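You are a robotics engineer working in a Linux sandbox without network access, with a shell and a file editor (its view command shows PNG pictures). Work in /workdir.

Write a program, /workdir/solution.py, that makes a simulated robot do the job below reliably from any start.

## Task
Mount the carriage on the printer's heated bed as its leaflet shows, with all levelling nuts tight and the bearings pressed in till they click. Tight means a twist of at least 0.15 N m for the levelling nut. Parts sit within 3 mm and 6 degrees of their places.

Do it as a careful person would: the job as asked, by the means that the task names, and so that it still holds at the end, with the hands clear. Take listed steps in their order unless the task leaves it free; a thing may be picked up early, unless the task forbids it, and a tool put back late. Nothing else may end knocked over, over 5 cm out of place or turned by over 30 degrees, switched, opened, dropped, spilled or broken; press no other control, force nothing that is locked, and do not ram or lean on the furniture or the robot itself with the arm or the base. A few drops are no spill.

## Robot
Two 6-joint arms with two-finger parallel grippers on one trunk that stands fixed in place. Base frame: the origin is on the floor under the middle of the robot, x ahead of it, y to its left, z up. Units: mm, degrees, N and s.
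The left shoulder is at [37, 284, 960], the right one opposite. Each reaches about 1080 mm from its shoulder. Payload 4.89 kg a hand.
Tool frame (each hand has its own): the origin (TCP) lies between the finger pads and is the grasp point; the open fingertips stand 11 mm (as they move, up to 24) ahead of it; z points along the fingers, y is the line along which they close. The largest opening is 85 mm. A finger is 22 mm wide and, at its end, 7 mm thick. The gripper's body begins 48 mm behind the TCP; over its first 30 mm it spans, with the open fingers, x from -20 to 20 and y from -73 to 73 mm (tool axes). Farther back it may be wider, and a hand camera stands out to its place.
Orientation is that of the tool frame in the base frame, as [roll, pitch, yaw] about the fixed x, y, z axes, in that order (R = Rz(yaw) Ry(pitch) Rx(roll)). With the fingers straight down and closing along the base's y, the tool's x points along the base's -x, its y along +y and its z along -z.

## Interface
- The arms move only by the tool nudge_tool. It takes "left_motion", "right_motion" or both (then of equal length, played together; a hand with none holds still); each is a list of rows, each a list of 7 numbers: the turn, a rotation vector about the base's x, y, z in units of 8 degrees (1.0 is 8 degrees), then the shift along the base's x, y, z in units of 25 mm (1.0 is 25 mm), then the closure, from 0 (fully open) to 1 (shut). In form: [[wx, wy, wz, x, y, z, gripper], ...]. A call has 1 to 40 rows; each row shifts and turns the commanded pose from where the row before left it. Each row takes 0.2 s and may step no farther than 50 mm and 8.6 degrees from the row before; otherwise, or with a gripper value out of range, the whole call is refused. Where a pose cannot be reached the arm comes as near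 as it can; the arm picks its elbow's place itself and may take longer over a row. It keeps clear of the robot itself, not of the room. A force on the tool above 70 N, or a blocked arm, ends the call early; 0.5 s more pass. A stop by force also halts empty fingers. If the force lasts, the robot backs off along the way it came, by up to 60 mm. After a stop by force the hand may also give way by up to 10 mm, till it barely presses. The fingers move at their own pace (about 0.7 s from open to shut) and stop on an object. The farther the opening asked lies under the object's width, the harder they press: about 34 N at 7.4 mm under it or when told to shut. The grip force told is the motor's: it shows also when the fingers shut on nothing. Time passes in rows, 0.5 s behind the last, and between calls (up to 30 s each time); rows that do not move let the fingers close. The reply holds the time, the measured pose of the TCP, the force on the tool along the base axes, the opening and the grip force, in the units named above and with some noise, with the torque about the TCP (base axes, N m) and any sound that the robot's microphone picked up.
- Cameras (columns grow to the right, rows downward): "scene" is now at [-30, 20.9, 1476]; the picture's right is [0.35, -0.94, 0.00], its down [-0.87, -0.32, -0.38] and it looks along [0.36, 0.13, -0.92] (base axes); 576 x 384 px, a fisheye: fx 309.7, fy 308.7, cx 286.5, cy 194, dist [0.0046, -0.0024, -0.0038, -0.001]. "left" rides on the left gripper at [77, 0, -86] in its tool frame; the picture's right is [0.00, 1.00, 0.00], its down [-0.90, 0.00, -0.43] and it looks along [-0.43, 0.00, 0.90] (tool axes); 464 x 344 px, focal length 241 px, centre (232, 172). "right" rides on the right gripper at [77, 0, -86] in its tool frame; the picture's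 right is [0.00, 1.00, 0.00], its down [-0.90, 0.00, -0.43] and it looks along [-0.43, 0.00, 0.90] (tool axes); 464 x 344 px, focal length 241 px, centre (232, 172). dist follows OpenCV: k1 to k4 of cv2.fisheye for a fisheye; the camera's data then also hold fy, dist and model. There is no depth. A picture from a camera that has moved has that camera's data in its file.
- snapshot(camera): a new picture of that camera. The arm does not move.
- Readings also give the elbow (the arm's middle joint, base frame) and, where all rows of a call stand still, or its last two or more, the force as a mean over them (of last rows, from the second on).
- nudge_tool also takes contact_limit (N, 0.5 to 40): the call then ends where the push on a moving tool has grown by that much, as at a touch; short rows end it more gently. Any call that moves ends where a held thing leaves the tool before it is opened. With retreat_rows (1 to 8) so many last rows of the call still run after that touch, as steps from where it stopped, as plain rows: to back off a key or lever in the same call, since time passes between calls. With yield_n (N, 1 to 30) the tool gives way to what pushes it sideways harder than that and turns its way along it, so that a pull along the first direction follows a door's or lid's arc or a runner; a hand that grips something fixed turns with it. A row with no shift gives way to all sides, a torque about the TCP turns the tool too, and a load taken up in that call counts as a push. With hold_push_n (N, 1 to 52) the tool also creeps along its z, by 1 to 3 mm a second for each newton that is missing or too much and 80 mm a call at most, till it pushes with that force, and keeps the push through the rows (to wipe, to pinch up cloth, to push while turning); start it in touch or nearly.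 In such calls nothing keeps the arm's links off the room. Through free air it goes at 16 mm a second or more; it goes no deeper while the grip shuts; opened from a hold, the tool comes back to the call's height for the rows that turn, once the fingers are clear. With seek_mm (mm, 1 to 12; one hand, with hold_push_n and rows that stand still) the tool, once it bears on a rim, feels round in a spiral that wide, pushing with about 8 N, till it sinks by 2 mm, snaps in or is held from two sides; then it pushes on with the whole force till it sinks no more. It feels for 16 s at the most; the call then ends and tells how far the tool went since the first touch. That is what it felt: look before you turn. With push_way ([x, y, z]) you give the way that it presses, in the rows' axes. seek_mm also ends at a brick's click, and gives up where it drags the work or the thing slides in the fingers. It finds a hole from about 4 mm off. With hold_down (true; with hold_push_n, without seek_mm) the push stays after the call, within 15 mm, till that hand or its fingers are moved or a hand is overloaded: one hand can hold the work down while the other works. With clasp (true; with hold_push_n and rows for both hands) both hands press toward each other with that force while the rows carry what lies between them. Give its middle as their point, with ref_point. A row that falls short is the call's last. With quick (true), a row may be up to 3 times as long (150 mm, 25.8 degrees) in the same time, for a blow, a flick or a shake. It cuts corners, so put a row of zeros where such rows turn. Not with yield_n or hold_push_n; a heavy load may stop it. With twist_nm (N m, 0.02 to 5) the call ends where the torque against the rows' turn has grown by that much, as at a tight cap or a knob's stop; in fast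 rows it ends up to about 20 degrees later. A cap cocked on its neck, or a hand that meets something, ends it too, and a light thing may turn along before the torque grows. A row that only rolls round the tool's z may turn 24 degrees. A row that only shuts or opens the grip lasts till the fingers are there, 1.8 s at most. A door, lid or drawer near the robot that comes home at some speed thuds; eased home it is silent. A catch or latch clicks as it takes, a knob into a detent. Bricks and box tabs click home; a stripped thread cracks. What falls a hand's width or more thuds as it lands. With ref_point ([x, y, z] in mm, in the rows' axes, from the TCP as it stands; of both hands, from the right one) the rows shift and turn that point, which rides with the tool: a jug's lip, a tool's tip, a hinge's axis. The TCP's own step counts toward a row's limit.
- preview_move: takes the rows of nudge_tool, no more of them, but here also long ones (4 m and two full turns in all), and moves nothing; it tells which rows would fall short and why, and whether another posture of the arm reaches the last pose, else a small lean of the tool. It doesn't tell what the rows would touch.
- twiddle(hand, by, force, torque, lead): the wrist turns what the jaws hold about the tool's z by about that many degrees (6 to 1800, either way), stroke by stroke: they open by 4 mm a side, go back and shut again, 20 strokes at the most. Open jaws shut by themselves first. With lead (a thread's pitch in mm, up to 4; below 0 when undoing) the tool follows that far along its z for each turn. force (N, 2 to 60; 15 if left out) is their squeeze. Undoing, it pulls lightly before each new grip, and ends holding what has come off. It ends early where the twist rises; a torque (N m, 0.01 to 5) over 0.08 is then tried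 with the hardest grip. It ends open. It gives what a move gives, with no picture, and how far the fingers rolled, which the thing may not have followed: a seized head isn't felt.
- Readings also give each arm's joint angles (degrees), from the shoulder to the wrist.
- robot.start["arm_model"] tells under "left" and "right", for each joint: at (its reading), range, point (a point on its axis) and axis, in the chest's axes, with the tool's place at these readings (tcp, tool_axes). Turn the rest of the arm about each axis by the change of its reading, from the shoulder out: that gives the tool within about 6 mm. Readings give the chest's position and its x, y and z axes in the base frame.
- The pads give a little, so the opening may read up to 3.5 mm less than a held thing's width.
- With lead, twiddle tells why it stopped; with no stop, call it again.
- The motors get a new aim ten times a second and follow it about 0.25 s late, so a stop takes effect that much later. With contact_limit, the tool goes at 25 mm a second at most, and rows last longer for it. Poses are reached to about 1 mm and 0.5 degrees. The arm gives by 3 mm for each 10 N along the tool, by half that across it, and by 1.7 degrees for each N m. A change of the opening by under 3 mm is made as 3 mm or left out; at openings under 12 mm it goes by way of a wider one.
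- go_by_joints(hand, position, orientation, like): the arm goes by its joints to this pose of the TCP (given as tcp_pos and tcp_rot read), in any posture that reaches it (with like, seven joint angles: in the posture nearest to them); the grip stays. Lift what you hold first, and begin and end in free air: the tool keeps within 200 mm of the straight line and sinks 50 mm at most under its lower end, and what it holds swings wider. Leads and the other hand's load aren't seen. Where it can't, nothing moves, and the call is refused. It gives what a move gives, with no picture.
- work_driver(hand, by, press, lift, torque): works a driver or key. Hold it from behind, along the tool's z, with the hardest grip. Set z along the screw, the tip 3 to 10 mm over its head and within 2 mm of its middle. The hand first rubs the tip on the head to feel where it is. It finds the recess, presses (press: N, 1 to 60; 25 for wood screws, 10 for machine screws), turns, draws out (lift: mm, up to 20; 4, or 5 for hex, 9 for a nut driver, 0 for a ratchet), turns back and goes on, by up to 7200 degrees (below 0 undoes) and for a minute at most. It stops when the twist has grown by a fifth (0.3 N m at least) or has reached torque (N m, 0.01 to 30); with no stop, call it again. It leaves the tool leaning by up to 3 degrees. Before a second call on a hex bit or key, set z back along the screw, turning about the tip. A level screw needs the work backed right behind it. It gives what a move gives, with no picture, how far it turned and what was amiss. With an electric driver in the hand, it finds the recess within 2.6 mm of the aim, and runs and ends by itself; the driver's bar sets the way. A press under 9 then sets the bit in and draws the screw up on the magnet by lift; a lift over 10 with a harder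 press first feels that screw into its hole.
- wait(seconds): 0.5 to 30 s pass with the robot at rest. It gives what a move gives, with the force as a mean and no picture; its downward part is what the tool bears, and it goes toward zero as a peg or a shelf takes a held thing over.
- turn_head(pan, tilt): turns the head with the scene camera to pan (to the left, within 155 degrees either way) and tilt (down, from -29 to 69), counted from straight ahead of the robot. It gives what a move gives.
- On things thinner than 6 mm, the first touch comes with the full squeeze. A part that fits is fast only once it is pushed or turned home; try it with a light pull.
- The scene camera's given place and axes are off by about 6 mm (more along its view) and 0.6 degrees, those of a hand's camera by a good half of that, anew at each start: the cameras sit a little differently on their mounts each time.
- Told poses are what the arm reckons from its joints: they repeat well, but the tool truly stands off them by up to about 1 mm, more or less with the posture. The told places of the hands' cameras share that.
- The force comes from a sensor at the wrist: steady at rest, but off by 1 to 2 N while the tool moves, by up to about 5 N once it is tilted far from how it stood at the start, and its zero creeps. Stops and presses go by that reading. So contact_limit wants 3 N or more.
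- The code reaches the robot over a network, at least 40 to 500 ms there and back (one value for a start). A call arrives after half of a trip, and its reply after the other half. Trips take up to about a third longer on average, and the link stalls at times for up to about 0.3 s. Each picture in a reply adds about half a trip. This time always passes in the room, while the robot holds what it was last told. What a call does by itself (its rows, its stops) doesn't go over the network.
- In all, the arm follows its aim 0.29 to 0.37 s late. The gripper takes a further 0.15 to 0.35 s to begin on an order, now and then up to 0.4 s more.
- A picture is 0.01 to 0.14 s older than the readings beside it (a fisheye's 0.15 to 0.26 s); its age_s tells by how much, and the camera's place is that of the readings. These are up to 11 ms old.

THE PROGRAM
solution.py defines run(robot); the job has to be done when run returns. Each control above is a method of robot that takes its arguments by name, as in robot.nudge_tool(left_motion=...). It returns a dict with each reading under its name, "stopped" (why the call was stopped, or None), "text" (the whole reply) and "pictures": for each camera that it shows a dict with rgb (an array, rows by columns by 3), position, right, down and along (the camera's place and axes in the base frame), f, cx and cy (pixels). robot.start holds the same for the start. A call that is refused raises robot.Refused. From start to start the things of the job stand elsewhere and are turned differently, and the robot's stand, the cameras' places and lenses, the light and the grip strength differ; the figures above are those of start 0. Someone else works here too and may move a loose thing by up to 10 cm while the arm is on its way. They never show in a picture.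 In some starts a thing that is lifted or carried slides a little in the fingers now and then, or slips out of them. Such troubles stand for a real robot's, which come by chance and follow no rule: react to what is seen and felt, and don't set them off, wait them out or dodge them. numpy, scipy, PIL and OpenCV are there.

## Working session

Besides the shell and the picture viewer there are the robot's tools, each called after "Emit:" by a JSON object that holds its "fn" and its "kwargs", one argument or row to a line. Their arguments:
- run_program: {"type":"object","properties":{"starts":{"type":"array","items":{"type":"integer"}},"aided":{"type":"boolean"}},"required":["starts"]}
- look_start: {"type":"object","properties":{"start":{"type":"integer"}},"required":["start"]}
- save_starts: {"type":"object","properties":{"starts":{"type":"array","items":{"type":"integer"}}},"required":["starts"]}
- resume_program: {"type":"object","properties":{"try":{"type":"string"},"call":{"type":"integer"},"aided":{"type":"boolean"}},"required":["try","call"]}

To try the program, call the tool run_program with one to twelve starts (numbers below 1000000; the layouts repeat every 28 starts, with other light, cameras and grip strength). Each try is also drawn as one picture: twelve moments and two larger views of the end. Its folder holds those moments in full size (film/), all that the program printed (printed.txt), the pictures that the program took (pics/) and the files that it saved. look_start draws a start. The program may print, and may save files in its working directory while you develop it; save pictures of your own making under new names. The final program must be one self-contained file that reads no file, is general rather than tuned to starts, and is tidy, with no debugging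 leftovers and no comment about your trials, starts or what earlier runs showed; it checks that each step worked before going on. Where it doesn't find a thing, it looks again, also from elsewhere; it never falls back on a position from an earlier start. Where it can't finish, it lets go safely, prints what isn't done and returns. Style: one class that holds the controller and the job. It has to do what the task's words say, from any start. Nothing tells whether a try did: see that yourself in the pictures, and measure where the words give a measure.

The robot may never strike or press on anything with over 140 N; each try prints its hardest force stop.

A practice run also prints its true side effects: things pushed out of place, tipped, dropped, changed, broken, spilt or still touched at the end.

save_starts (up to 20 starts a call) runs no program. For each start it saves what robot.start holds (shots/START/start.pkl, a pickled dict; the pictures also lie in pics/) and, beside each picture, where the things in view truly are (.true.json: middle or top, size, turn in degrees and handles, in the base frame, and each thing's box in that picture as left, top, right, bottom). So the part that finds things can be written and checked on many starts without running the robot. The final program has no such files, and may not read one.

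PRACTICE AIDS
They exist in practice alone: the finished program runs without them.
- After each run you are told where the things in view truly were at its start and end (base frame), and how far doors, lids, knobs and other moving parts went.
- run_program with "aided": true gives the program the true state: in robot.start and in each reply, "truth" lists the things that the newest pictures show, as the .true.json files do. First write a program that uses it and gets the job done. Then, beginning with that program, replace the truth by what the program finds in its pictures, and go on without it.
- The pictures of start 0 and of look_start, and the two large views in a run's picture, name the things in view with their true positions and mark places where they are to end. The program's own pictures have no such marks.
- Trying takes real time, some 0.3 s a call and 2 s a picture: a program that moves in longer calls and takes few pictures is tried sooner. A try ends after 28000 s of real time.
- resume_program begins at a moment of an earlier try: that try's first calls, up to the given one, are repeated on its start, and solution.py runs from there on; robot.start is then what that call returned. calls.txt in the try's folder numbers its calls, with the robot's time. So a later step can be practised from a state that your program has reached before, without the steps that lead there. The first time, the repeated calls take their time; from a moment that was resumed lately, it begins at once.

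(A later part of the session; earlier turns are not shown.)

View /workdir/v1.png

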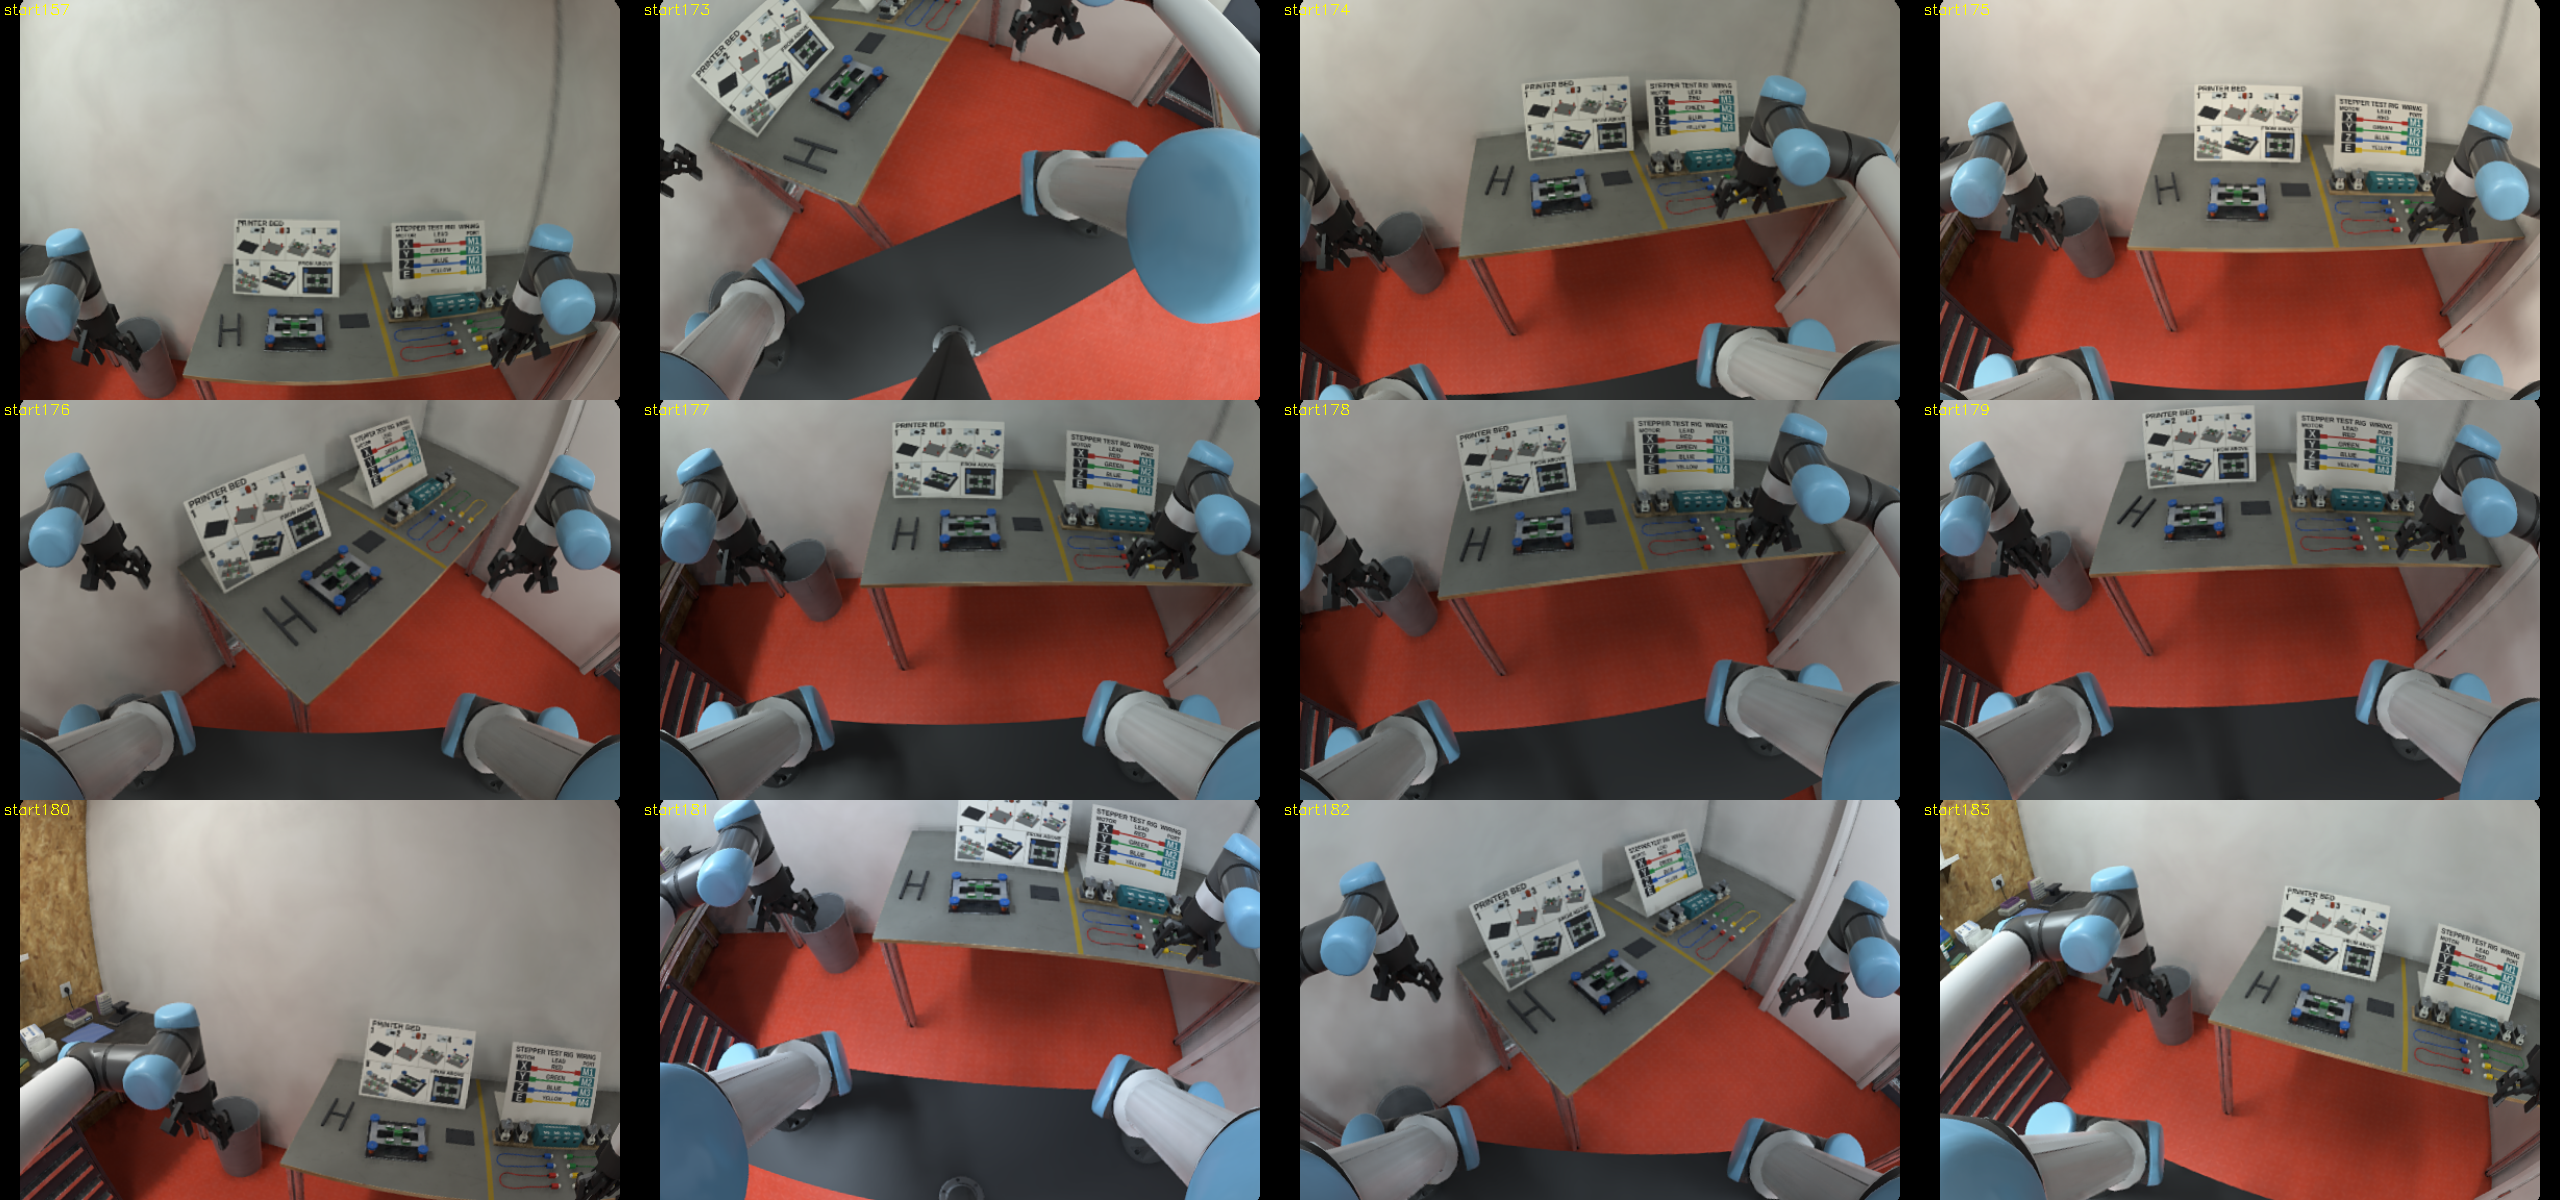

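```bash
cd /workdir && cat cr.py; cat pv.py; ls runs/033_start173/pics | grep png | tr '\n' ' '
```

```text
"""replay the pictures of a clean run"""
from rv import *
M0=pose((77,0,-86)); M0[:3,:3]=Rotation.from_matrix(np.array([[0,1,0],[-.9,0,-.434],[-.434,0,.9]]).T).as_matrix()
class Clean:
    def __init__(s,name):
        s.dir=glob.glob(f'runs/*{name}')[-1]
        s.n=sorted(int(os.path.basename(f).split('_')[0]) for f in glob.glob(s.dir+'/pics/*.png') if not os.path.basename(f).startswith('000_'))
        j=s.j=Job.__new__(Job); j.told_mount={h:M0 for h in HANDS}; j.mount=dict(j.told_mount); j.rim=dict.fromkeys(HANDS,BED_RIM); j.floor_hue={}
        j.table=740.; j.calibrated=True; j.bed=j.held=None; j.parts=[]; j.misses=[]; j.bumps=[]; j.empty={k:list(range(len(v.places))) for k,v in KINDS.items()}
        V=s.views(s.n[:12]); j.learn_floor(V[:6]); j.find_bed(V[:6])
        for h,vs in zip(HANDS,(V[6:9],V[9:12])): print('cal %.2f'%j.fit_camera(h,vs),end=' ')
    def view(s,n,w=85):
        f=glob.glob(f'{s.dir}/pics/{n:03d}_*.png')[0]; pic=json.load(open(f[:-3]+'json')); pic['rgb']=np.array(Image.open(f).convert('RGB'))
        v=s.j.make_view(f[:-4].split('_')[-1],pic,Job.told_camera(pic)@np.linalg.inv(M0),w); v.raw=pic['rgb']; return v
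    def views(s,ns,w=85): return [s.view(n,w) for n in ns]
    def span(s,a,b): return [n for n in s.n if a<=n<=b]
"""pv.py RUN call,call,... [cols] : sheet of a run's pictures by call number"""
import sys,glob,cv2,numpy as np
from PIL import Image
d=glob.glob(f'runs/*{sys.argv[1]}')[-1]; ims=[]
for c in sys.argv[2].split(','):
    f=glob.glob(f'{d}/pics/{int(c):03d}_*.png')[0]; im=np.array(Image.open(f).convert('RGB')); cv2.putText(im,f.split('/')[-1],(3,14),0,.5,(255,255,0)); ims.append(im)
cols=int(sys.argv[3]) if len(sys.argv)>3 else 3
h,w=ims[0].shape[:2]; out=np.zeros((h*((len(ims)+cols-1)//cols),w*cols,3),np.uint8)
for k,i in enumerate(ims): out[k//cols*h:k//cols*h+h,k%cols*w:k%cols*w+w]=i[:h,:w]
Image.fromarray(out).save('v.png')
000_left.png 000_right.png 000_scene.png 006_left.png 008_right.png 012_left.png 014_right.png 018_left.png 020_right.png 031_left.png 034_left.png 038_left.png 043_right.png 047_right.png 051_right.png 056_left.png 060_left.png 064_left.png 069_right.png 072_right.png 076_right.png 079_right.png 091_right.png 099_right.png 103_right.png 106_right.png 117_right.png 124_right.png 129_left.png 132_left.png 142_left.png 150_left.png 154_left.png 157_left.png 167_left.png 175_left.png 179_right.png 183_right.png 194_right.png 201_right.png 205_right.png 208_right.png 218_right.png 261_right.png 264_right.png 279_left.png 281_right.png 285_left.png 287_right.png 290_left.png 292_right.png 296_left.png 299_left.png 302_left.png 305_left.png 310_right.png 313_right.png 316_right.png 319_right.png 329_right.png 376_right.png 379_right.png 389_right.png 436_right.png 439_right.png 449_right.png 505_left.png 518_right.png 529_right.png 543_left.png 556_right.png 559_right.png 569_right.png 579_right.png 584_left.png 587_left.png 591_left.png 593_right.png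 596_left.png 598_right.png 601_left.png 603_right.png 608_left.png 611_left.png 614_left.png 617_left.png 621_right.png 624_right.png 627_right.png 630_right.png 633_right.png 636_right.png 652_right.png 655_right.png 664_right.png 675_right.png 679_right.png 682_right.png 686_left.png 688_right.png 691_left.png 693_right.png 696_left.png 698_right.png 702_left.png 705_left.png 708_left.png 712_left.png 716_right.png 719_right.png 722_right.png 725_right.png 740_right.png 743_right.png 754_right.png 771_right.png 775_right.png 778_right.png 782_left.png 784_right.png 787_left.png 789_right.png 793_left.png 795_right.png 799_left.png 802_left.png 805_left.png 808_left.png 812_right.png 815_right.png 818_right.png 821_right.png 825_left.png 827_right.png 830_left.png 832_right.png 835_left.png 838_right.png 842_left.png 845_left.png 848_left.png 851_left.png 855_right.png 858_right.png 861_right.png 864_right.png 868_left.png 870_right.png 873_left.png 875_right.png 878_left.png 880_right.png 884_left.png 888_left.png 891_left.png 894_left.png 898_right.png 901_right.png 904_right.png 907_right.png 922_right.png 925_right.png 934_right.png 951_right.png 
```

```bash
cd /workdir && sed -n 420,760p solution.py
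```

```text
            clear=np.ones(rgb.shape[:2], np.uint8))
        half, tip = opening / 2, fingertip(opening)
        for sign in (1, -1):
            for low, high in (((-13, half - 2, -25), (13, half + 10, tip + 2)),
                              ((-15, half + 4, -60), (15, half + 20, tip - 24)),
                              ((-20, half - 6, -60), (18, half + 36, tip - 46))):
                self.hide(view, carry(view.tool, box(low, high) * (1, sign, 1)))
        self.hide(view, carry(view.tool, box((-22, -60, -70), (20, 60, -50))))
        return view

    @staticmethod
    def told_camera(picture):
        camera = pose(picture["position"])
        axes = np.array([picture["right"], picture["down"], picture["along"]], float).T
        camera[:3, :3] = Rotation.from_matrix(axes).as_matrix()
        return camera

    def camera(self, view):
        return view.tool @ self.mount[view.hand]

    def project(self, view, points):
        local = carry(np.linalg.inv(self.camera(view)), points)
        return view.centre + view.f * local[..., :2] / np.maximum(local[..., 2:], 1.0)

    def cast(self, view, pixel, height):
        """Where the ray through a pixel meets a level plane."""
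        camera = self.camera(view)
        ray = camera[:3, :3] @ [*((pixel - view.centre) / view.f), 1.0]
        return camera[:3, 3] + ray * (height - camera[2, 3]) / min(ray[2], -0.05)

    def hide(self, view, points):
        hull = cv2.convexHull(np.round(self.project(view, points)).astype(np.int32))
        cv2.fillConvexPoly(view.clear, hull, 0)

    def without(self, view, things):
        """A copy of a view with these things, pairs of a kind and a pose, masked."""
        view = SimpleNamespace(**{**vars(view), "clear": view.clear.copy()})
        for kind, thing in things:
            for low, high in KINDS[kind].boxes:
                self.hide(view, carry(thing, box(low, high)))
        return view

    @staticmethod
    def coloured(view, kind):
        """The pixels that have the colour of a spacer or of a nut."""
        red, green, blue = cv2.split(view.rgb)
        if kind == "spacer":
            return (red > 1.55 * green + 5) & (red > 1.8 * blue)
        return (blue > 1.55 * red + 5) & (blue > 1.2 * green)

    @staticmethod
    def hue(view):
        red, green, blue = cv2.split(cv2.GaussianBlur(view.rgb, (0, 0), 0.8))
        return (green - blue) / np.maximum(red - blue, 1)

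    def learn_floor(self, views):
        """Notes each camera's hue of wide areas that have nearly the spacers' colour."""
        for hand in HANDS:
            hues = np.concatenate([self.hue(view)[depth_in(self.coloured(view, "spacer"), 1) > 20]
                                   for view in views if view.hand == hand])
            self.floor_hue[hand] = np.median(hues) if len(hues) else np.inf

    def without_floor(self, view):
        """A copy of a view with the floor painted black, so that a spacer at the bench's edge stands out."""
        floor = self.coloured(view, "spacer") & (abs(self.hue(view) - self.floor_hue[view.hand]) < 0.05)
        keep = np.clip(depth_in(depth_in(floor, 1) < 2.5, 1) - 3.5, 0, 1)
        return SimpleNamespace(**{**vars(view), "rgb": view.rgb * (keep[..., None] > 0.9), "red": view.red * keep})

    @staticmethod
    def sample(image, pixels, outside=0.0):
        grid = pixels.astype(np.float32).reshape(len(pixels), -1, 2)
        values = cv2.remap(image, grid, None, cv2.INTER_LINEAR, borderValue=(outside,) * 3)
        return values.reshape(pixels.shape[:-1] + image.shape[2:])

    def from_above(self, views, feature, height):
        """A feature of the pictures laid onto the map, and where the map is seen at all."""
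        points = np.dstack([GRID, np.full(GRID.shape[:2], height)])
        total, weights = 0.0, 0.0
        for view in views:
            pixels = self.project(view, points)
            distance = np.linalg.norm(points - self.camera(view)[:3, 3], axis=2)
            weight = self.sample(view.clear, pixels) * (300 / distance) ** 4 * (distance < 900)
            total = total + weight * self.sample(feature(view).astype(np.float32), pixels)
            weights = weights + weight
        return (total / np.maximum(weights, 1e-9)).astype(np.float32), weights > 0

    # ------------------------------------------------------------------ fitting outlines to edges

    def trace(self, view, samples):
        """An outline's pixels, and its normals toward the brighter side."""
        pixels = self.project(view, samples)
        way = pixels[:, 1] - pixels[:, 0]
        return pixels[:, 0], way[:, ::-1] * (1, -1) / np.maximum(np.linalg.norm(way, axis=1, keepdims=True), 1e-9)

    def find_edges(self, view, samples, channel, reach, masked):
        """For each sample of an outline: its normal in the picture, the edge's place on it, its weight."""
        pixels, normal = self.trace(view, samples)
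        offsets = np.arange(-reach - 1, reach + 1.1, 0.5)
        line = pixels[:, None] + offsets[:, None] * normal[:, None]
        clear = view.clear if masked else np.ones_like(view.clear)
        seen = self.sample(clear, line[:, [0, len(offsets) // 2, -1]]).all(1)
        profile = self.sample(getattr(view, channel), line)
        slope = profile[:, 2:] - profile[:, :-2]
        best = 1 + np.argmax(slope[:, 1:-1] * (1 - 0.4 * (offsets[2:-2] / reach) ** 2), 1)
        before, peak, after = (slope[np.arange(len(best)), best + k] for k in (-1, 0, 1))
        bend = np.maximum(2 * peak - before - after, 1e-6)
        shift = offsets[best + 1] + np.clip(0.25 * (after - before) / bend, -0.5, 0.5)
        weight = seen * np.clip((peak - 3) / 6, 0, 1)
        return normal, (normal * pixels).sum(1) + shift, weight, seen

    def fit(self, views, outline, spread, channel="grey", reaches=(8, 4, 2, 2), masked=True):
        """Finds the numbers, near zero by `spread`, at which outline(numbers, view) lies on edges.

        Returns them with the share of the visible samples that lie on an edge and the count of those.
        """
        spread = np.array(spread, float)
        numbers = np.zeros(len(spread))
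        for reach in reaches:
            found = [self.find_edges(view, outline(numbers, view), channel, reach, masked) for view in views]
            normal, place, weight, seen = (np.concatenate(column) for column in zip(*found))

            def miss(values):
                pixels = [self.project(view, outline(values, view)[:, 0]) for view in views]
                return (normal * np.concatenate(pixels)).sum(1) - place

            residual = miss(numbers)
            slopes = np.stack([(miss(numbers + step) - residual) / 0.01 for step in 0.01 * np.eye(len(spread))], 1)
            change = np.zeros(len(spread))
            for scale in np.geomspace(reach, reach / 4, 6):
                trust = weight / (1 + ((residual + slopes @ change) / scale) ** 2) ** 2
                change = -np.linalg.solve((slopes.T * trust) @ slopes + np.diag(spread ** -2),
                                          (slopes.T * trust) @ residual + numbers / spread ** 2)
            numbers = numbers + change
        hits = ((abs(residual + slopes @ change) < 1.0) * weight).sum()
        return numbers, hits / max(seen.sum(), 1), hits

    def fit_pose(self, views, edge, guess, spread, **options):
        """Fits a thing's pose; `spread` is for x, y, z, yaw and the two leans, with 0 for what is known."""
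        position, yaw, lean = split(guess)
        free = np.flatnonzero(spread)

        def moved(numbers):
            change = np.zeros(6)
            change[free] = numbers
            return pose(position + change[:3], yaw + change[3], lean + change[4:])

        numbers, share, hits = self.fit(views, lambda numbers, view: edge(moved(numbers), view),
                                        np.array(spread)[free], **options)
        return moved(numbers), share, hits

    def bed_edge(self, bed, view):
        """The edge of the bed's dark face inside its bright rim, and the sides of its screws."""
        eye = carry(np.linalg.inv(bed), self.camera(view)[:3, 3])
        rim = self.rim[view.hand] + BLOOM * np.linalg.norm(BED_EDGE - eye, axis=2, keepdims=True) / view.f
        screws = [cylinder_edge(screw + 18 * UP, UP, 2.5, 28.0, eye, arc=0) for screw in SCREWS]
        return carry(bed, np.concatenate([BED_EDGE * (1 - rim / (BED_HALF + UP)), *screws]))

    def plate_edge(self, carriage, view):
        """The silhouette of the carriage's plate: the lower edge of each wall that faces the camera."""
        eye = carry(np.linalg.inv(carriage), self.camera(view)[:3, 3])
        silhouette = PLATE_EDGE - PLATE_THICKNESS * facing(PLATE_EDGE, eye)[:, None, None] * UP
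        return carry(carriage, np.concatenate([silhouette, PLATE_HOLES]))

    def carriage_edge(self, guess):
        """What a close view shows in any light: the clips' silhouettes and the plate's far edges."""
        def edge(carriage, view):
            eye = carry(np.linalg.inv(guess), self.camera(view)[:3, 3])
            clips = CLIP_EDGE - CLIP_EDGE * facing(CLIP_EDGE, eye)[:, None, None] * UP
            return carry(carriage, np.concatenate([PLATE_EDGE[~facing(PLATE_EDGE, eye)], clips[:, ::-1]]))

        return edge

    def part_edge(self, kind, tilt, guess, held=False):
        """A small part's silhouette, or what of it the fingers leave in sight, and the mark on its near end."""
        shape, turn = KINDS[kind], pose(lean=(tilt, 0))

        def edge(part, view):
            first, eye = (carry(np.linalg.inv(thing @ turn), self.camera(view)[:3, 3]) for thing in (guess, part))
            outline = cylinder_edge(np.zeros(3), UP * np.sign(first[2]), shape.radius, shape.length, eye)
            if abs(first[2]) - shape.length / 2 < 0.15 * np.linalg.norm(first):
                return carry(part @ turn, outline)
            radius, height = shape.marks[int(first[2] < 0)]
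            mark = circle_edge(UP * height, radius, 24 if kind == "bearing" else 12)[:, ::1 if first[2] < 0 else -1]
            # Of a bearing, only what faces upward stands out from the bench.
            if kind == "bearing" and tilt == 180:
                return carry(part @ turn, np.concatenate([circle_edge(UP * height, shape.radius, 24)[:, ::-1], mark]))
            pieces = np.r_[3:9, 21:27] if held else np.r_[0:18, 30:36] if kind == "bearing" else np.r_[0:36]
            return carry(part @ turn, np.concatenate([outline[pieces], mark]))

        return edge

    # ------------------------------------------------------------------ finding the bed and the carriage

    @staticmethod
    def match(layers, size):
        """The best places of a symmetric pattern on the map; layers are pairs of a map and a stencil."""
        local = np.stack(np.mgrid[-size:size + 1:2 * CELL, -size:size + 1:2 * CELL], -1)
        maps = [cv2.GaussianBlur(layer, (0, 0), 1.0)[::2, ::2] for layer, _ in layers]
        found = []
        for yaw in range(0, 180, 4):
            x, y = abs(local @ pose(yaw=yaw)[:2, :2]).transpose(2, 0, 1)
            score = sum(cv2.filter2D(layer, -1, stencil(x, y).astype(np.float32), borderType=cv2.BORDER_CONSTANT)
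                        for layer, (_, stencil) in zip(maps, layers))
            i, j = np.unravel_index(score.argmax(), score.shape)
            found.append((score[i, j], GRID[2 * i, 2 * j], yaw))
        best = []
        for _, place, yaw in sorted(found, key=lambda entry: -entry[0]):
            if all(gap(place, other) > 30 or abs(wrap(yaw - turn, 180)) > 20 for other, turn in best):
                best.append((place, yaw))
        return best[:4]

    @staticmethod
    def contrast(inside, outside):
        return inside / inside.sum() - (outside & ~inside) / (outside & ~inside).sum()

    @staticmethod
    def shade(view):
        """Brightness against the picture's usual one, with coloured things left out."""
        plain = view.rgb.max(2) < 1.5 * view.rgb.min(2) + 5
        usual = np.median(view.grey[plain & (view.clear > 0)])
        return np.clip(np.log((view.grey + 1) / usual), -0.6, 0.6) * plain

    def search_bed(self, views):
        height = self.table + BED_THICKNESS
        shade, _ = self.from_above(views, self.shade, height)
        dark = -np.minimum(shade, 0.1)
        places = self.match([(dark, lambda x, y: self.contrast((x < 100) & (y < 90), (x < 120) & (y < 110)))], 164)
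        guesses = [pose([*place, height], yaw) for place, yaw in places] + [self.bed] * (self.bed is not None)
        fits = [self.fit_pose([view], self.bed_edge, guess, (20, 20, 10, 5, 0, 0))
                for guess, view in product(guesses, views)]
        fits = [found for found in fits if found[1] > 0.65 and found[2] > 70 and abs(found[0][2, 3] - height) < 20]
        return max(fits, key=lambda found: found[1] * found[2])[0] if fits else None

    def search_carriage(self, views, height):
        def green(view):
            return view.rgb[..., 1] > 1.25 * view.rgb[..., [0, 2]].max(2) + 4

        def plate(x, y):
            return self.contrast(on_plate(x, y), (x < 103) & (y < 88))

        def clips(x, y):
            plastic = (x > 12) & (x < 42) & (y > 20) & (y < 44) | (x < 14) & (y < 7)
            return 2 * self.contrast(plastic, (x < 70) & (y < 70))

        layers = [(self.from_above(views, self.shade, height)[0], plate),
                  (self.from_above(views, green, height + 4)[0], clips)]
        fits = [self.fit_pose([view], self.plate_edge, pose([*place, height], yaw), (20, 20, 5, 5, 2, 2))
                for place, yaw in self.match(layers, 140) for view in views]
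        fits = [found for found in fits if found[1] > 0.55 and found[2] > 90]
        return max(fits, key=lambda found: found[1] * found[2])[0] if fits else None

    def fit_camera(self, hand, views):
        """Corrects a camera's place on its hand from views of the bed at different turns of the wrist."""
        position, yaw, _ = split(self.bed)

        def outline(numbers, view):
            correction = pose(numbers[:3])
            correction[:3, :3] = Rotation.from_rotvec(numbers[3:6], degrees=True).as_matrix()
            self.mount[hand] = self.told_mount[hand] @ correction
            self.bed = pose(position + [*numbers[6:8], 0], yaw + numbers[8])
            self.rim[hand] = BED_RIM + numbers[9]
            return self.bed_edge(self.bed, view)

        numbers, share, _ = self.fit(views, outline, (4, 4, 4, 0.5, 0.5, 0.5, 20, 20, 5, 0.3), reaches=(12, 8, 4, 2, 2))
        outline(numbers, views[0])
        return share

    # ------------------------------------------------------------------ the map of the bench

    @staticmethod
    def disc(radius):
        size = 2 * int(round(radius / CELL)) + 1
        return cv2.getStructuringElement(cv2.MORPH_ELLIPSE, (size, size))

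    @staticmethod
    def cell(points):
        index = np.round((np.asarray(points)[..., :2] - GRID[0, 0]) / CELL).astype(int)
        return tuple(np.moveaxis(np.clip(index, 0, np.array(GRID.shape[:2]) - 1), -1, 0))

    @staticmethod
    def footprint(thing, half, margin=0.0):
        return (abs((GRID - thing[:2, 3]) @ thing[:2, :2]) < np.add(half[:2], margin)).all(2)

    def bench_colours(self, views):
        """Each camera's colour of the bench, taken from all round the bed."""
        ring = carry(self.bed, polygon_edge(CORNERS * (BED_HALF + 22))[:, :1] - BED_THICKNESS * UP)
        colours = {hand: [] for hand in HANDS}
        for view in views:
            pixels = self.project(view, ring)
            colours[view.hand].append(self.sample(view.rgb, pixels)[self.sample(view.clear, pixels) > 0])
        return {hand: np.median(np.concatenate(seen), 0) for hand, seen in colours.items()}

    def bare(self, view):
        """The pixels that show bare bench: smooth, and of its colour."""
        ratio = np.log((cv2.GaussianBlur(view.rgb, (0, 0), 1.0) + 4) / (self.bench_colour[view.hand] + 4))
        light = ratio.mean(2)
        slope = np.hypot(*np.gradient(cv2.GaussianBlur(light, (0, 0), 1.0)))
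        return (ratio.max(2) - ratio.min(2) < 0.14) & (light > -0.6) & (light < 0.45) & (slope < 0.035)

    @staticmethod
    def tape(view):
        red, green, blue = cv2.split(view.rgb)
        return (green > 1.6 * blue + 5) & (red > green) & (red < 1.45 * green)

    def round_the_bed(self, region):
        """What of a region is of one piece with the bed's place."""
        ground = (self.footprint(self.bed, BED_HALF, 14) | region).astype(np.uint8)
        _, labels = cv2.connectedComponents(cv2.erode(ground, self.disc(6)))
        return cv2.dilate((labels == labels[self.cell(self.bed[:3, 3])]).astype(np.uint8), self.disc(6)) > 0

    def map_clutter(self, level):
        """Maps how high the things may stand that are not the job's: narrow ones count as flat."""
        low = np.zeros_like(self.bench)
        for part in self.parts:
            if part.kind == "carriage":
                low |= self.footprint(part.pose, PLATE_HALF, 20) & ~self.bench
            elif not part.doubt:
                self.bench |= gap(GRID, part.pose[:3, 3]) < KINDS[part.kind].width / 2 + 12
        before_bench = ~np.maximum.accumulate(level) & level.any(0)
        unknown = ~(self.bench | level | before_bench | low)
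        depth = depth_in(unknown)
        tall = unknown & (depth_in(depth < 55) < 85)
        self.clutter = np.maximum(np.minimum(20 + 2 * depth, 270) * tall, 8 * unknown + 14 * low)

    def levels(self):
        """The heights over the bench of the faces on which a loose part may lie."""
        levels = self.footprint(self.bed, BED_HALF) * BED_THICKNESS
        loose = [part.pose for part in self.parts if part.kind == "carriage"]
        for carriage in loose + [place for _, place in self.fitted("carriage")]:
            x, y = abs((GRID - carriage[:2, 3]) @ carriage[:2, :2]).transpose(2, 0, 1)
            levels[on_plate(x, y)] = carriage[2, 3] - self.table
        return levels

    def obstacles(self, but=None):
        """The heights over the bench of all that stands on it."""
        things, mounted = self.levels(), not self.empty["carriage"]
        discs = [(screw, 18 if mounted else 8, 42) for screw in carry(self.bed, SCREWS)]
        discs += [(self.bed[:3, 3], 56, 45)] * mounted
        for part in self.parts:
            if part is not but and part.kind == "carriage":
                things = np.maximum(things, self.footprint(part.pose, PLATE_HALF) * 30)
```

```bash
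cd /workdir && sed -n 760,1040p solution.py
```

```text
                things = np.maximum(things, self.footprint(part.pose, PLATE_HALF) * 30)
            elif part is not but:
                shape, middle = KINDS[part.kind], part.pose[:3, 3]
                discs.append((middle, shape.width / 2 + 1, middle[2] - self.table + shape.rests[part.tilt]))
        for middle, radius, height in discs:
            things = np.maximum(things, (gap(GRID, middle) < radius) * height)
        return np.maximum(things, self.clutter).astype(np.float32)

    def clash(self, tools, opening, heights):
        """What it costs that the hand comes near or into things at these poses."""
        points = hand_outline(opening) @ np.swapaxes(tools[..., :3, :3], -1, -2) + tools[..., None, :3, 3]
        cost = 0.0
        for margin, weight in ((2, 1.0), (8, 0.2), (16, 0.05)):
            tops = cv2.dilate(heights.astype(np.float32), self.disc(margin))[self.cell(points)] + self.table
            cost = cost + weight * np.clip(tops - points[..., 2], 0, 25).sum(-1)
        return cost

    # ------------------------------------------------------------------ finding the small parts
    # A sighting is a part's pose, its tilt and a doubt, which is 0 where it is sure.

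    def fit_part(self, views, kind, tilt, guess, rise=0.0, reaches=(3, 2, 1.5)):
        spread = (10, 10, rise, 20 * (tilt == 90), 0, 0)
        edge = self.part_edge(kind, tilt, guess)
        return self.fit_pose(views, edge, guess, spread, channel=KINDS[kind].channel, reaches=reaches)

    def search_part(self, views, kind, tilt, guess, reach):
        """Slides a part over its level by up to `reach`; gives the pose that suits the views best, and how well."""
        shifts = np.mgrid[-reach:reach:0.7, -reach:reach:0.7, :1].reshape(3, -1).T
        found = []
        for turn in range(0, 360 if kind == "nut" else 180, 6) if tilt == 90 else [0]:
            part = guess @ pose(yaw=turn)
            edges, seen = [], []
            for view in views:
                pixels, normal = self.trace(view, self.part_edge(kind, tilt, part)(part, view))
                pixels = pixels + (self.project(view, part[:3, 3] + shifts) - self.project(view, part[:3, 3]))[:, None]
                image = getattr(view, KINDS[kind].channel)
                inner, outer = (self.sample(image, pixels + sign * normal) for sign in (1, -1))
                edges.append(np.tanh((inner - outer) / 15))
                seen.append(self.sample(view.clear, pixels))
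            edges, seen = np.hstack(edges), np.hstack(seen)
            score = (edges * seen).sum(1) / np.maximum(seen.sum(1), 0.55 * seen.shape[1])
            found.append((shifted(part, shifts[score.argmax()]), score.max()))
        return max(found, key=lambda entry: entry[1])

    def coloured_parts(self, views, kind, support):
        """Patches of a part's colour and size, the nearest sightings first; in doubt if their outline is another."""
        found, levels = [], self.levels()
        heights, rest = np.unique(levels)[::-1], KINDS[kind].rests[0]
        for view in map(self.without_floor, views):
            mask = self.coloured(view, kind) & (self.without(view, self.fitted(kind)).clear > 0)
            mask = cv2.morphologyEx(mask.astype(np.uint8), cv2.MORPH_CLOSE, np.ones((3, 3)))
            _, _, stats, centres = cv2.connectedComponentsWithStats(mask)
            for area, centre in zip(stats[1:, cv2.CC_STAT_AREA], centres[1:]):
                ray = np.array([self.cast(view, centre, self.table + height + rest) for height in heights])
                guess = pose(ray[np.argmax(levels[self.cell(ray)] >= heights)])
                outline = self.project(view, self.part_edge(kind, 0, guess)(guess, view)[:, 0]).astype(np.float32)
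                size = area / max(cv2.contourArea(cv2.convexHull(outline)), 1.0)
                distance = np.linalg.norm(guess[:3, 3] - self.camera(view)[:3, 3])
                if distance < 700 and 0.35 < size < 2.2:
                    part, _, hits = self.fit_part([view], kind, 0, guess, reaches=(4, 3, 2))
                    sure = 0.45 < size < 1.6 and hits > 0.6 * len(outline)
                    doubt = 0.0 if sure else 120 - 100 * support[self.cell(guess[:3, 3])]
                    found.append((distance, (part if sure else guess, 0, doubt)))
        return [sighting for _, sighting in sorted(found, key=lambda entry: entry[0])]

    @staticmethod
    def mean(image, stencil):
        return cv2.filter2D(image.astype(np.float32), -1, stencil.astype(np.float32) / stencil.sum())

    def peaks(self, image, allowed):
        return map(tuple, np.argwhere(allowed & (image == cv2.dilate(image, self.disc(16)))))

    def shine(self, view):
        return np.clip(np.log((view.rgb + 4) / (self.bench_colour[view.hand] + 4)).min(2), -0.7, 0.5)

    def lying_bearings(self, views, openness):
        """Bars that are brighter than their four sides and than all round them; in doubt, those with a neighbour."""
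        def rank(bar, alone):
            return (np.minimum(bar, 0.25) + 2 * np.minimum(alone, 0.1) + 0.3 * openness) * (bar > 0.05) * (alone > 0)

        height, levels = self.table + KINDS["bearing"].rests[90], self.levels()
        light, seen = self.from_above(views, self.shine, height)
        yaws = np.arange(0, 180, 12)
        bars = []
        for yaw in yaws:
            x, y = (PATCH @ pose(yaw=yaw)[:2, :2]).transpose(2, 0, 1)
            sides = [(abs(x - 10.5 * sign) < 2.2) & (abs(y) < 10) for sign in (1, -1)]
            sides += [(abs(y - 15 * sign) < 2.2) & (abs(x) < 6) for sign in (1, -1)]
            *_, second, brightest = np.sort([self.mean(light, side) for side in sides], 0)
            bars.append(self.mean(light, (abs(x) < 6.2) & (abs(y) < 11.2)) - [brightest, second + 0.1])
        bars = np.array(bars) * cv2.erode(seen.astype(np.uint8), self.disc(16))
        (free, crowded), turns = bars.max(0), yaws[bars.argmax(0)]
        rings = [(abs(RADII - radius) < 3).astype(np.uint8) for radius in (22, 44)]
        near, far = (self.mean(light, RADII < 6) - cv2.dilate(self.mean(light, RADII < 4), ring) for ring in rings)
        on_bed = np.minimum(crowded, 0.7) * (levels == BED_THICKNESS) * (not self.empty["carriage"])
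        doubts = (1000 * np.maximum(0.54 - rank(free, near) * (levels == 0), 0),
                  500 * (0.77 - np.where(levels == 0, rank(crowded, np.maximum(near, far - 0.08)), on_bed)))
        return [(pose([*GRID[cell], height + levels[cell]], turn[cell]), 90, doubt[cell])
                for bar, turn, doubt in zip((free, crowded), turns, doubts) for cell in self.peaks(bar, doubt < 190)]

    def standing_bearings(self, views, openness):
        """Bright rings round black middles."""
        height = self.table + KINDS["bearing"].rests[180]
        light, _ = self.from_above(views, self.shine, height + KINDS["bearing"].length / 2)
        arcs = [(abs(RADII - 6.8) < 1.3) & (PATCH @ way > 0.7 * RADII) for way in ((1, 0), (0, 1), (-1, 0), (0, -1))]
        middle = self.mean(light, RADII < 3)
        ring = np.min([self.mean(light, arc) for arc in arcs], 0) - middle
        return [(pose([*GRID[cell], height]), 180, max(0.0, 300 * (0.35 - ring[cell])))
                for cell in self.peaks(ring, (ring > 0.17) & (middle < -0.45) & (openness > 0.4))]

    def add_part(self, kind, place, tilt, doubt=0.0):
        self.parts.append(SimpleNamespace(kind=kind, pose=place, tilt=tilt, doubt=doubt))

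    def doubt(self, part):
        """How unlikely it is that a part is what it seems and can be taken."""
        return part.doubt + 80 * sum(gap(part.pose[:3, 3], miss) < 15 for miss in self.misses)

    def too_few(self, kind):
        return sum(part.kind == kind and not self.doubt(part) for part in self.parts) < len(self.empty[kind])

    def find_things(self, views):
        """Lists the parts that are still to be fitted, and maps the bench; parts listed before are in more doubt."""
        earlier, self.parts = self.parts, []
        if self.empty["carriage"]:
            carriage = self.search_carriage(views, self.table + KINDS["carriage"].rests[0])
            if carriage is not None:
                self.add_part("carriage", carriage, 0)
        self.bench_colour = self.bench_colours(views)
        bare, _ = self.from_above(views, self.bare, self.table)
        self.bench = self.round_the_bed(bare > 0.6)
        near = depth_in(~self.bench) < 70
        plates = np.any([self.footprint(part.pose, PLATE_HALF) for part in self.parts], 0)
        openness, support = (self.mean(layer, (RADII > 20) & (RADII < 31)) for layer in (bare, self.bench))
        sightings = {kind: self.coloured_parts(views, kind, support) for kind in ("spacer", "nut")}
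        sightings["bearing"] = self.lying_bearings(views, openness) + self.standing_bearings(views, openness)
        for kind, found in sightings.items():
            found += [(part.pose, part.tilt, part.doubt + 30) for part in earlier if part.kind == kind]
            allowed = near & ~plates if kind == "bearing" else near | plates
            for place, tilt, doubt in sorted(found, key=lambda sighting: sighting[2]):
                new = all(gap(place[:3, 3], part.pose[:3, 3]) > 15 for part in self.parts if part.kind != "carriage")
                if new and allowed[self.cell(place[:3, 3])] and (not doubt or self.too_few(kind)):
                    self.add_part(kind, place, tilt, doubt)
        tape = depth_in(self.from_above(views, self.tape, self.table)[0] < 0.5) < 9
        self.map_clutter(self.round_the_bed((bare > 0.6) | tape))

    # ------------------------------------------------------------------ looking round

    def survey(self):
        """Finds the bed and the parts from high up, and from closer by if some are missing."""
        views, self.parts = [], []
        self.opening = {hand: FULL_OPENING for hand in HANDS}
        for x, y in ((820, 200), (620, 230), (400, 230)):
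            self.move_together({hand: self.within_reach(hand, pose((x, y * SIDE[hand], self.table + 350)) @ DOWN)
                                for hand in HANDS})
            views += [self.look(hand) for hand in HANDS]
        self.learn_floor(views)
        self.find_bed(views)
        if not self.calibrated:
            self.touch_bed()
            views += self.calibrate("left") + self.calibrate("right")
            self.calibrated = True
        self.find_things(views)
        if any(map(self.too_few, KINDS)):
            self.find_things(views + self.close_views())

    def close_views(self):
        """Views from low down, all over the bare bench."""
        views = []
        allowed = (depth_in(~self.bench) < 30) & (gap(GRID, self.bed[:3, 3]) < WORK_RADIUS)
        stations = GRID[20::80, 30::80][allowed[20::80, 30::80]]
        for hand in HANDS:
            for station in stations[stations[:, 1] * SIDE[hand] > 0]:
                self.travel(hand, self.upright(hand, [*station, self.table + 190]))
                views.append(self.look(hand))
        return views

    def find_bed(self, views):
        found = None
        if not self.empty["carriage"]:
            found = self.search_carriage(views, self.table + BED_THICKNESS + PLATE_ON_BED)
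        if found is None:
            found = self.search_bed(views)
        if found is None:
            raise RuntimeError("the heated bed is not in sight")
        position, yaw, _ = split(found)
        if self.bed is not None:
            yaw += 180 * (abs(wrap(yaw - split(self.bed)[1])) > 90)
        self.bed = pose([*position[:2], self.table + BED_THICKNESS if self.calibrated else position[2]], yaw)

    def touch_bed(self):
        """Measures the bench's height by a touch on the bed."""
        hand = min(HANDS, key=lambda hand: self.posture(hand, self.bed @ DOWN)[0])
        level = self.bed[2, 3] + fingertip(0)
        self.opening[hand] = 0.0
        self.travel(hand, self.upright(hand, self.bed[:3, 3] + UP * TRAVEL_HEIGHT))
        self.feel(hand, level + 22, pace=5)
        if not self.feel(hand, level - 35, pace=1.5):
            raise RuntimeError("the fingers did not meet the bed")
        self.bed[2, 3] = self.height(hand) - fingertip(0)
        self.table = self.bed[2, 3] - BED_THICKNESS
        self.rise(hand)

    def calibrate(self, hand):
        views = []
        self.opening[hand] = FULL_OPENING
        for spin in (-80, 0, 80):
            self.travel(hand, self.upright(hand, self.bed[:3, 3] + 155 * UP, spin))
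            views.append(self.look(hand))
        if self.fit_camera(hand, views) < 0.65:
            self.mount[hand] = self.told_mount[hand]
            raise RuntimeError(f"the {hand} camera's views of the bed do not agree")
        return views

    def place(self, kind, index, bed=None):
        """The pose in which a part ends."""
        return (self.bed if bed is None else bed) @ pose(KINDS[kind].places[index], 90 * (kind == "bearing"))

    def fitted(self, *kinds):
        return [(kind, self.place(kind, index)) for kind in kinds
                for index in range(len(KINDS[kind].places)) if index not in self.empty[kind]]

    def in_hand(self):
        return [(self.held.kind, self.tool(self.held.hand) @ self.held.grip)] if self.held else []

    def locate_bed(self, view):
        view = self.without(view, self.fitted(*KINDS) + self.in_hand())
        bed, share, hits = self.fit_pose([view], self.bed_edge, self.bed, (20, 20, 0, 5, 0, 0),
                                         reaches=(14, 8, 4, 2, 2))
        if share < 0.65 or hits < 25:
            raise RuntimeError("the bed is not where it was")
        self.bed = bed

    def locate_carriage(self, views, guess, spread):
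        rough = self.fit_pose(views, self.plate_edge, guess, spread, reaches=(14, 8, 4, 2))[0]
        fits = [self.fit_pose(views, self.carriage_edge(rough), rough @ pose(shift), spread, channel="steel",
                              reaches=(4, 3, 2, 2)) for shift in (0 * UP, *2 * CORNERS)]
        carriage, share, hits = max(fits, key=lambda found: found[2])
        if share < 0.42 or share * hits < 14:
            raise RuntimeError("the carriage is not where it was")
        return carriage

    def locate_clips(self, view):
        """Measures the bed's pose anew by the carriage on it."""
        view = self.without(view, self.fitted("nut", "bearing") + self.in_hand())
        carriage = self.locate_carriage([view], self.place("carriage", 0), (20, 20, 0, 5, 0, 0))
        self.bed = shifted(carriage, -PLATE_ON_BED * UP)

    def inspect(self, hand, part, tool):
        """Measures a part's pose and tilt from both sides of the way to it."""
        views = []
        heights = self.obstacles()
        for side in (90, -90):
            stations = np.array([self.raised(hand, tool @ pose((0, side * share, -75))) for share in (1, 0.7, 0.4, 0)])
            costs = self.clash(stations, self.opening[hand], heights) + (0, 3, 10, 20)
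            costs += TOO_COSTLY * (abs(self.posture(hand, stations)[1]) > SPIN + 3)
            self.travel(hand, stations[costs.argmin()])
            views.append(self.without_floor(self.look(hand)))
        if part.kind == "carriage":
            part.pose = self.locate_carriage(views, part.pose, (20, 20, 5, 5, 3, 3))
            return
        position, yaw, _ = split(part.pose)
        found = []
        levels = list(np.unique(self.levels()[self.cell(position + 12 * CORNERS)]))
        rack = [RACK_HEIGHT] * (part.kind == "bearing" and levels == [0])
        others = [other.pose for other in self.parts if other.kind == part.kind and other is not part
                  and not other.doubt] + [place for _, place in self.fitted(part.kind)]
        reach = max(min([20] + [gap(position, other[:3, 3]) / 2 for other in others]), 7)
        for level, (tilt, rest) in product(levels + rack, KINDS[part.kind].rests.items()):
            guess = pose([*position[:2], self.table + level + rest], yaw)
            seen, score = self.search_part(views, part.kind, tilt, guess, reach)
            found.append((score - 0.06 * (tilt != part.tilt) - 0.06 * (level in rack), tilt, seen))
        score, tilt, seen = max(found, key=lambda entry: entry[0])
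        if score < (0.45 if part.kind == "bearing" else 0.58):
            raise RuntimeError(f"there is no {part.kind} where one was seen")
        part.pose = self.fit_part(views, part.kind, tilt, seen, rise=2.0)[0]
        if part.pose[2, 3] < seen[2, 3] + 2:
            part.pose = self.fit_part(views, part.kind, tilt, seen)[0]
        part.tilt, part.doubt = tilt, 0.0

    # ------------------------------------------------------------------ taking and setting down
```

```bash
cd /workdir && python3 pv.py 033_start173 584,587,596,598,633,636,679,682,775,778,818,821,861,864,904,907 4
```

```text
(no output)
```

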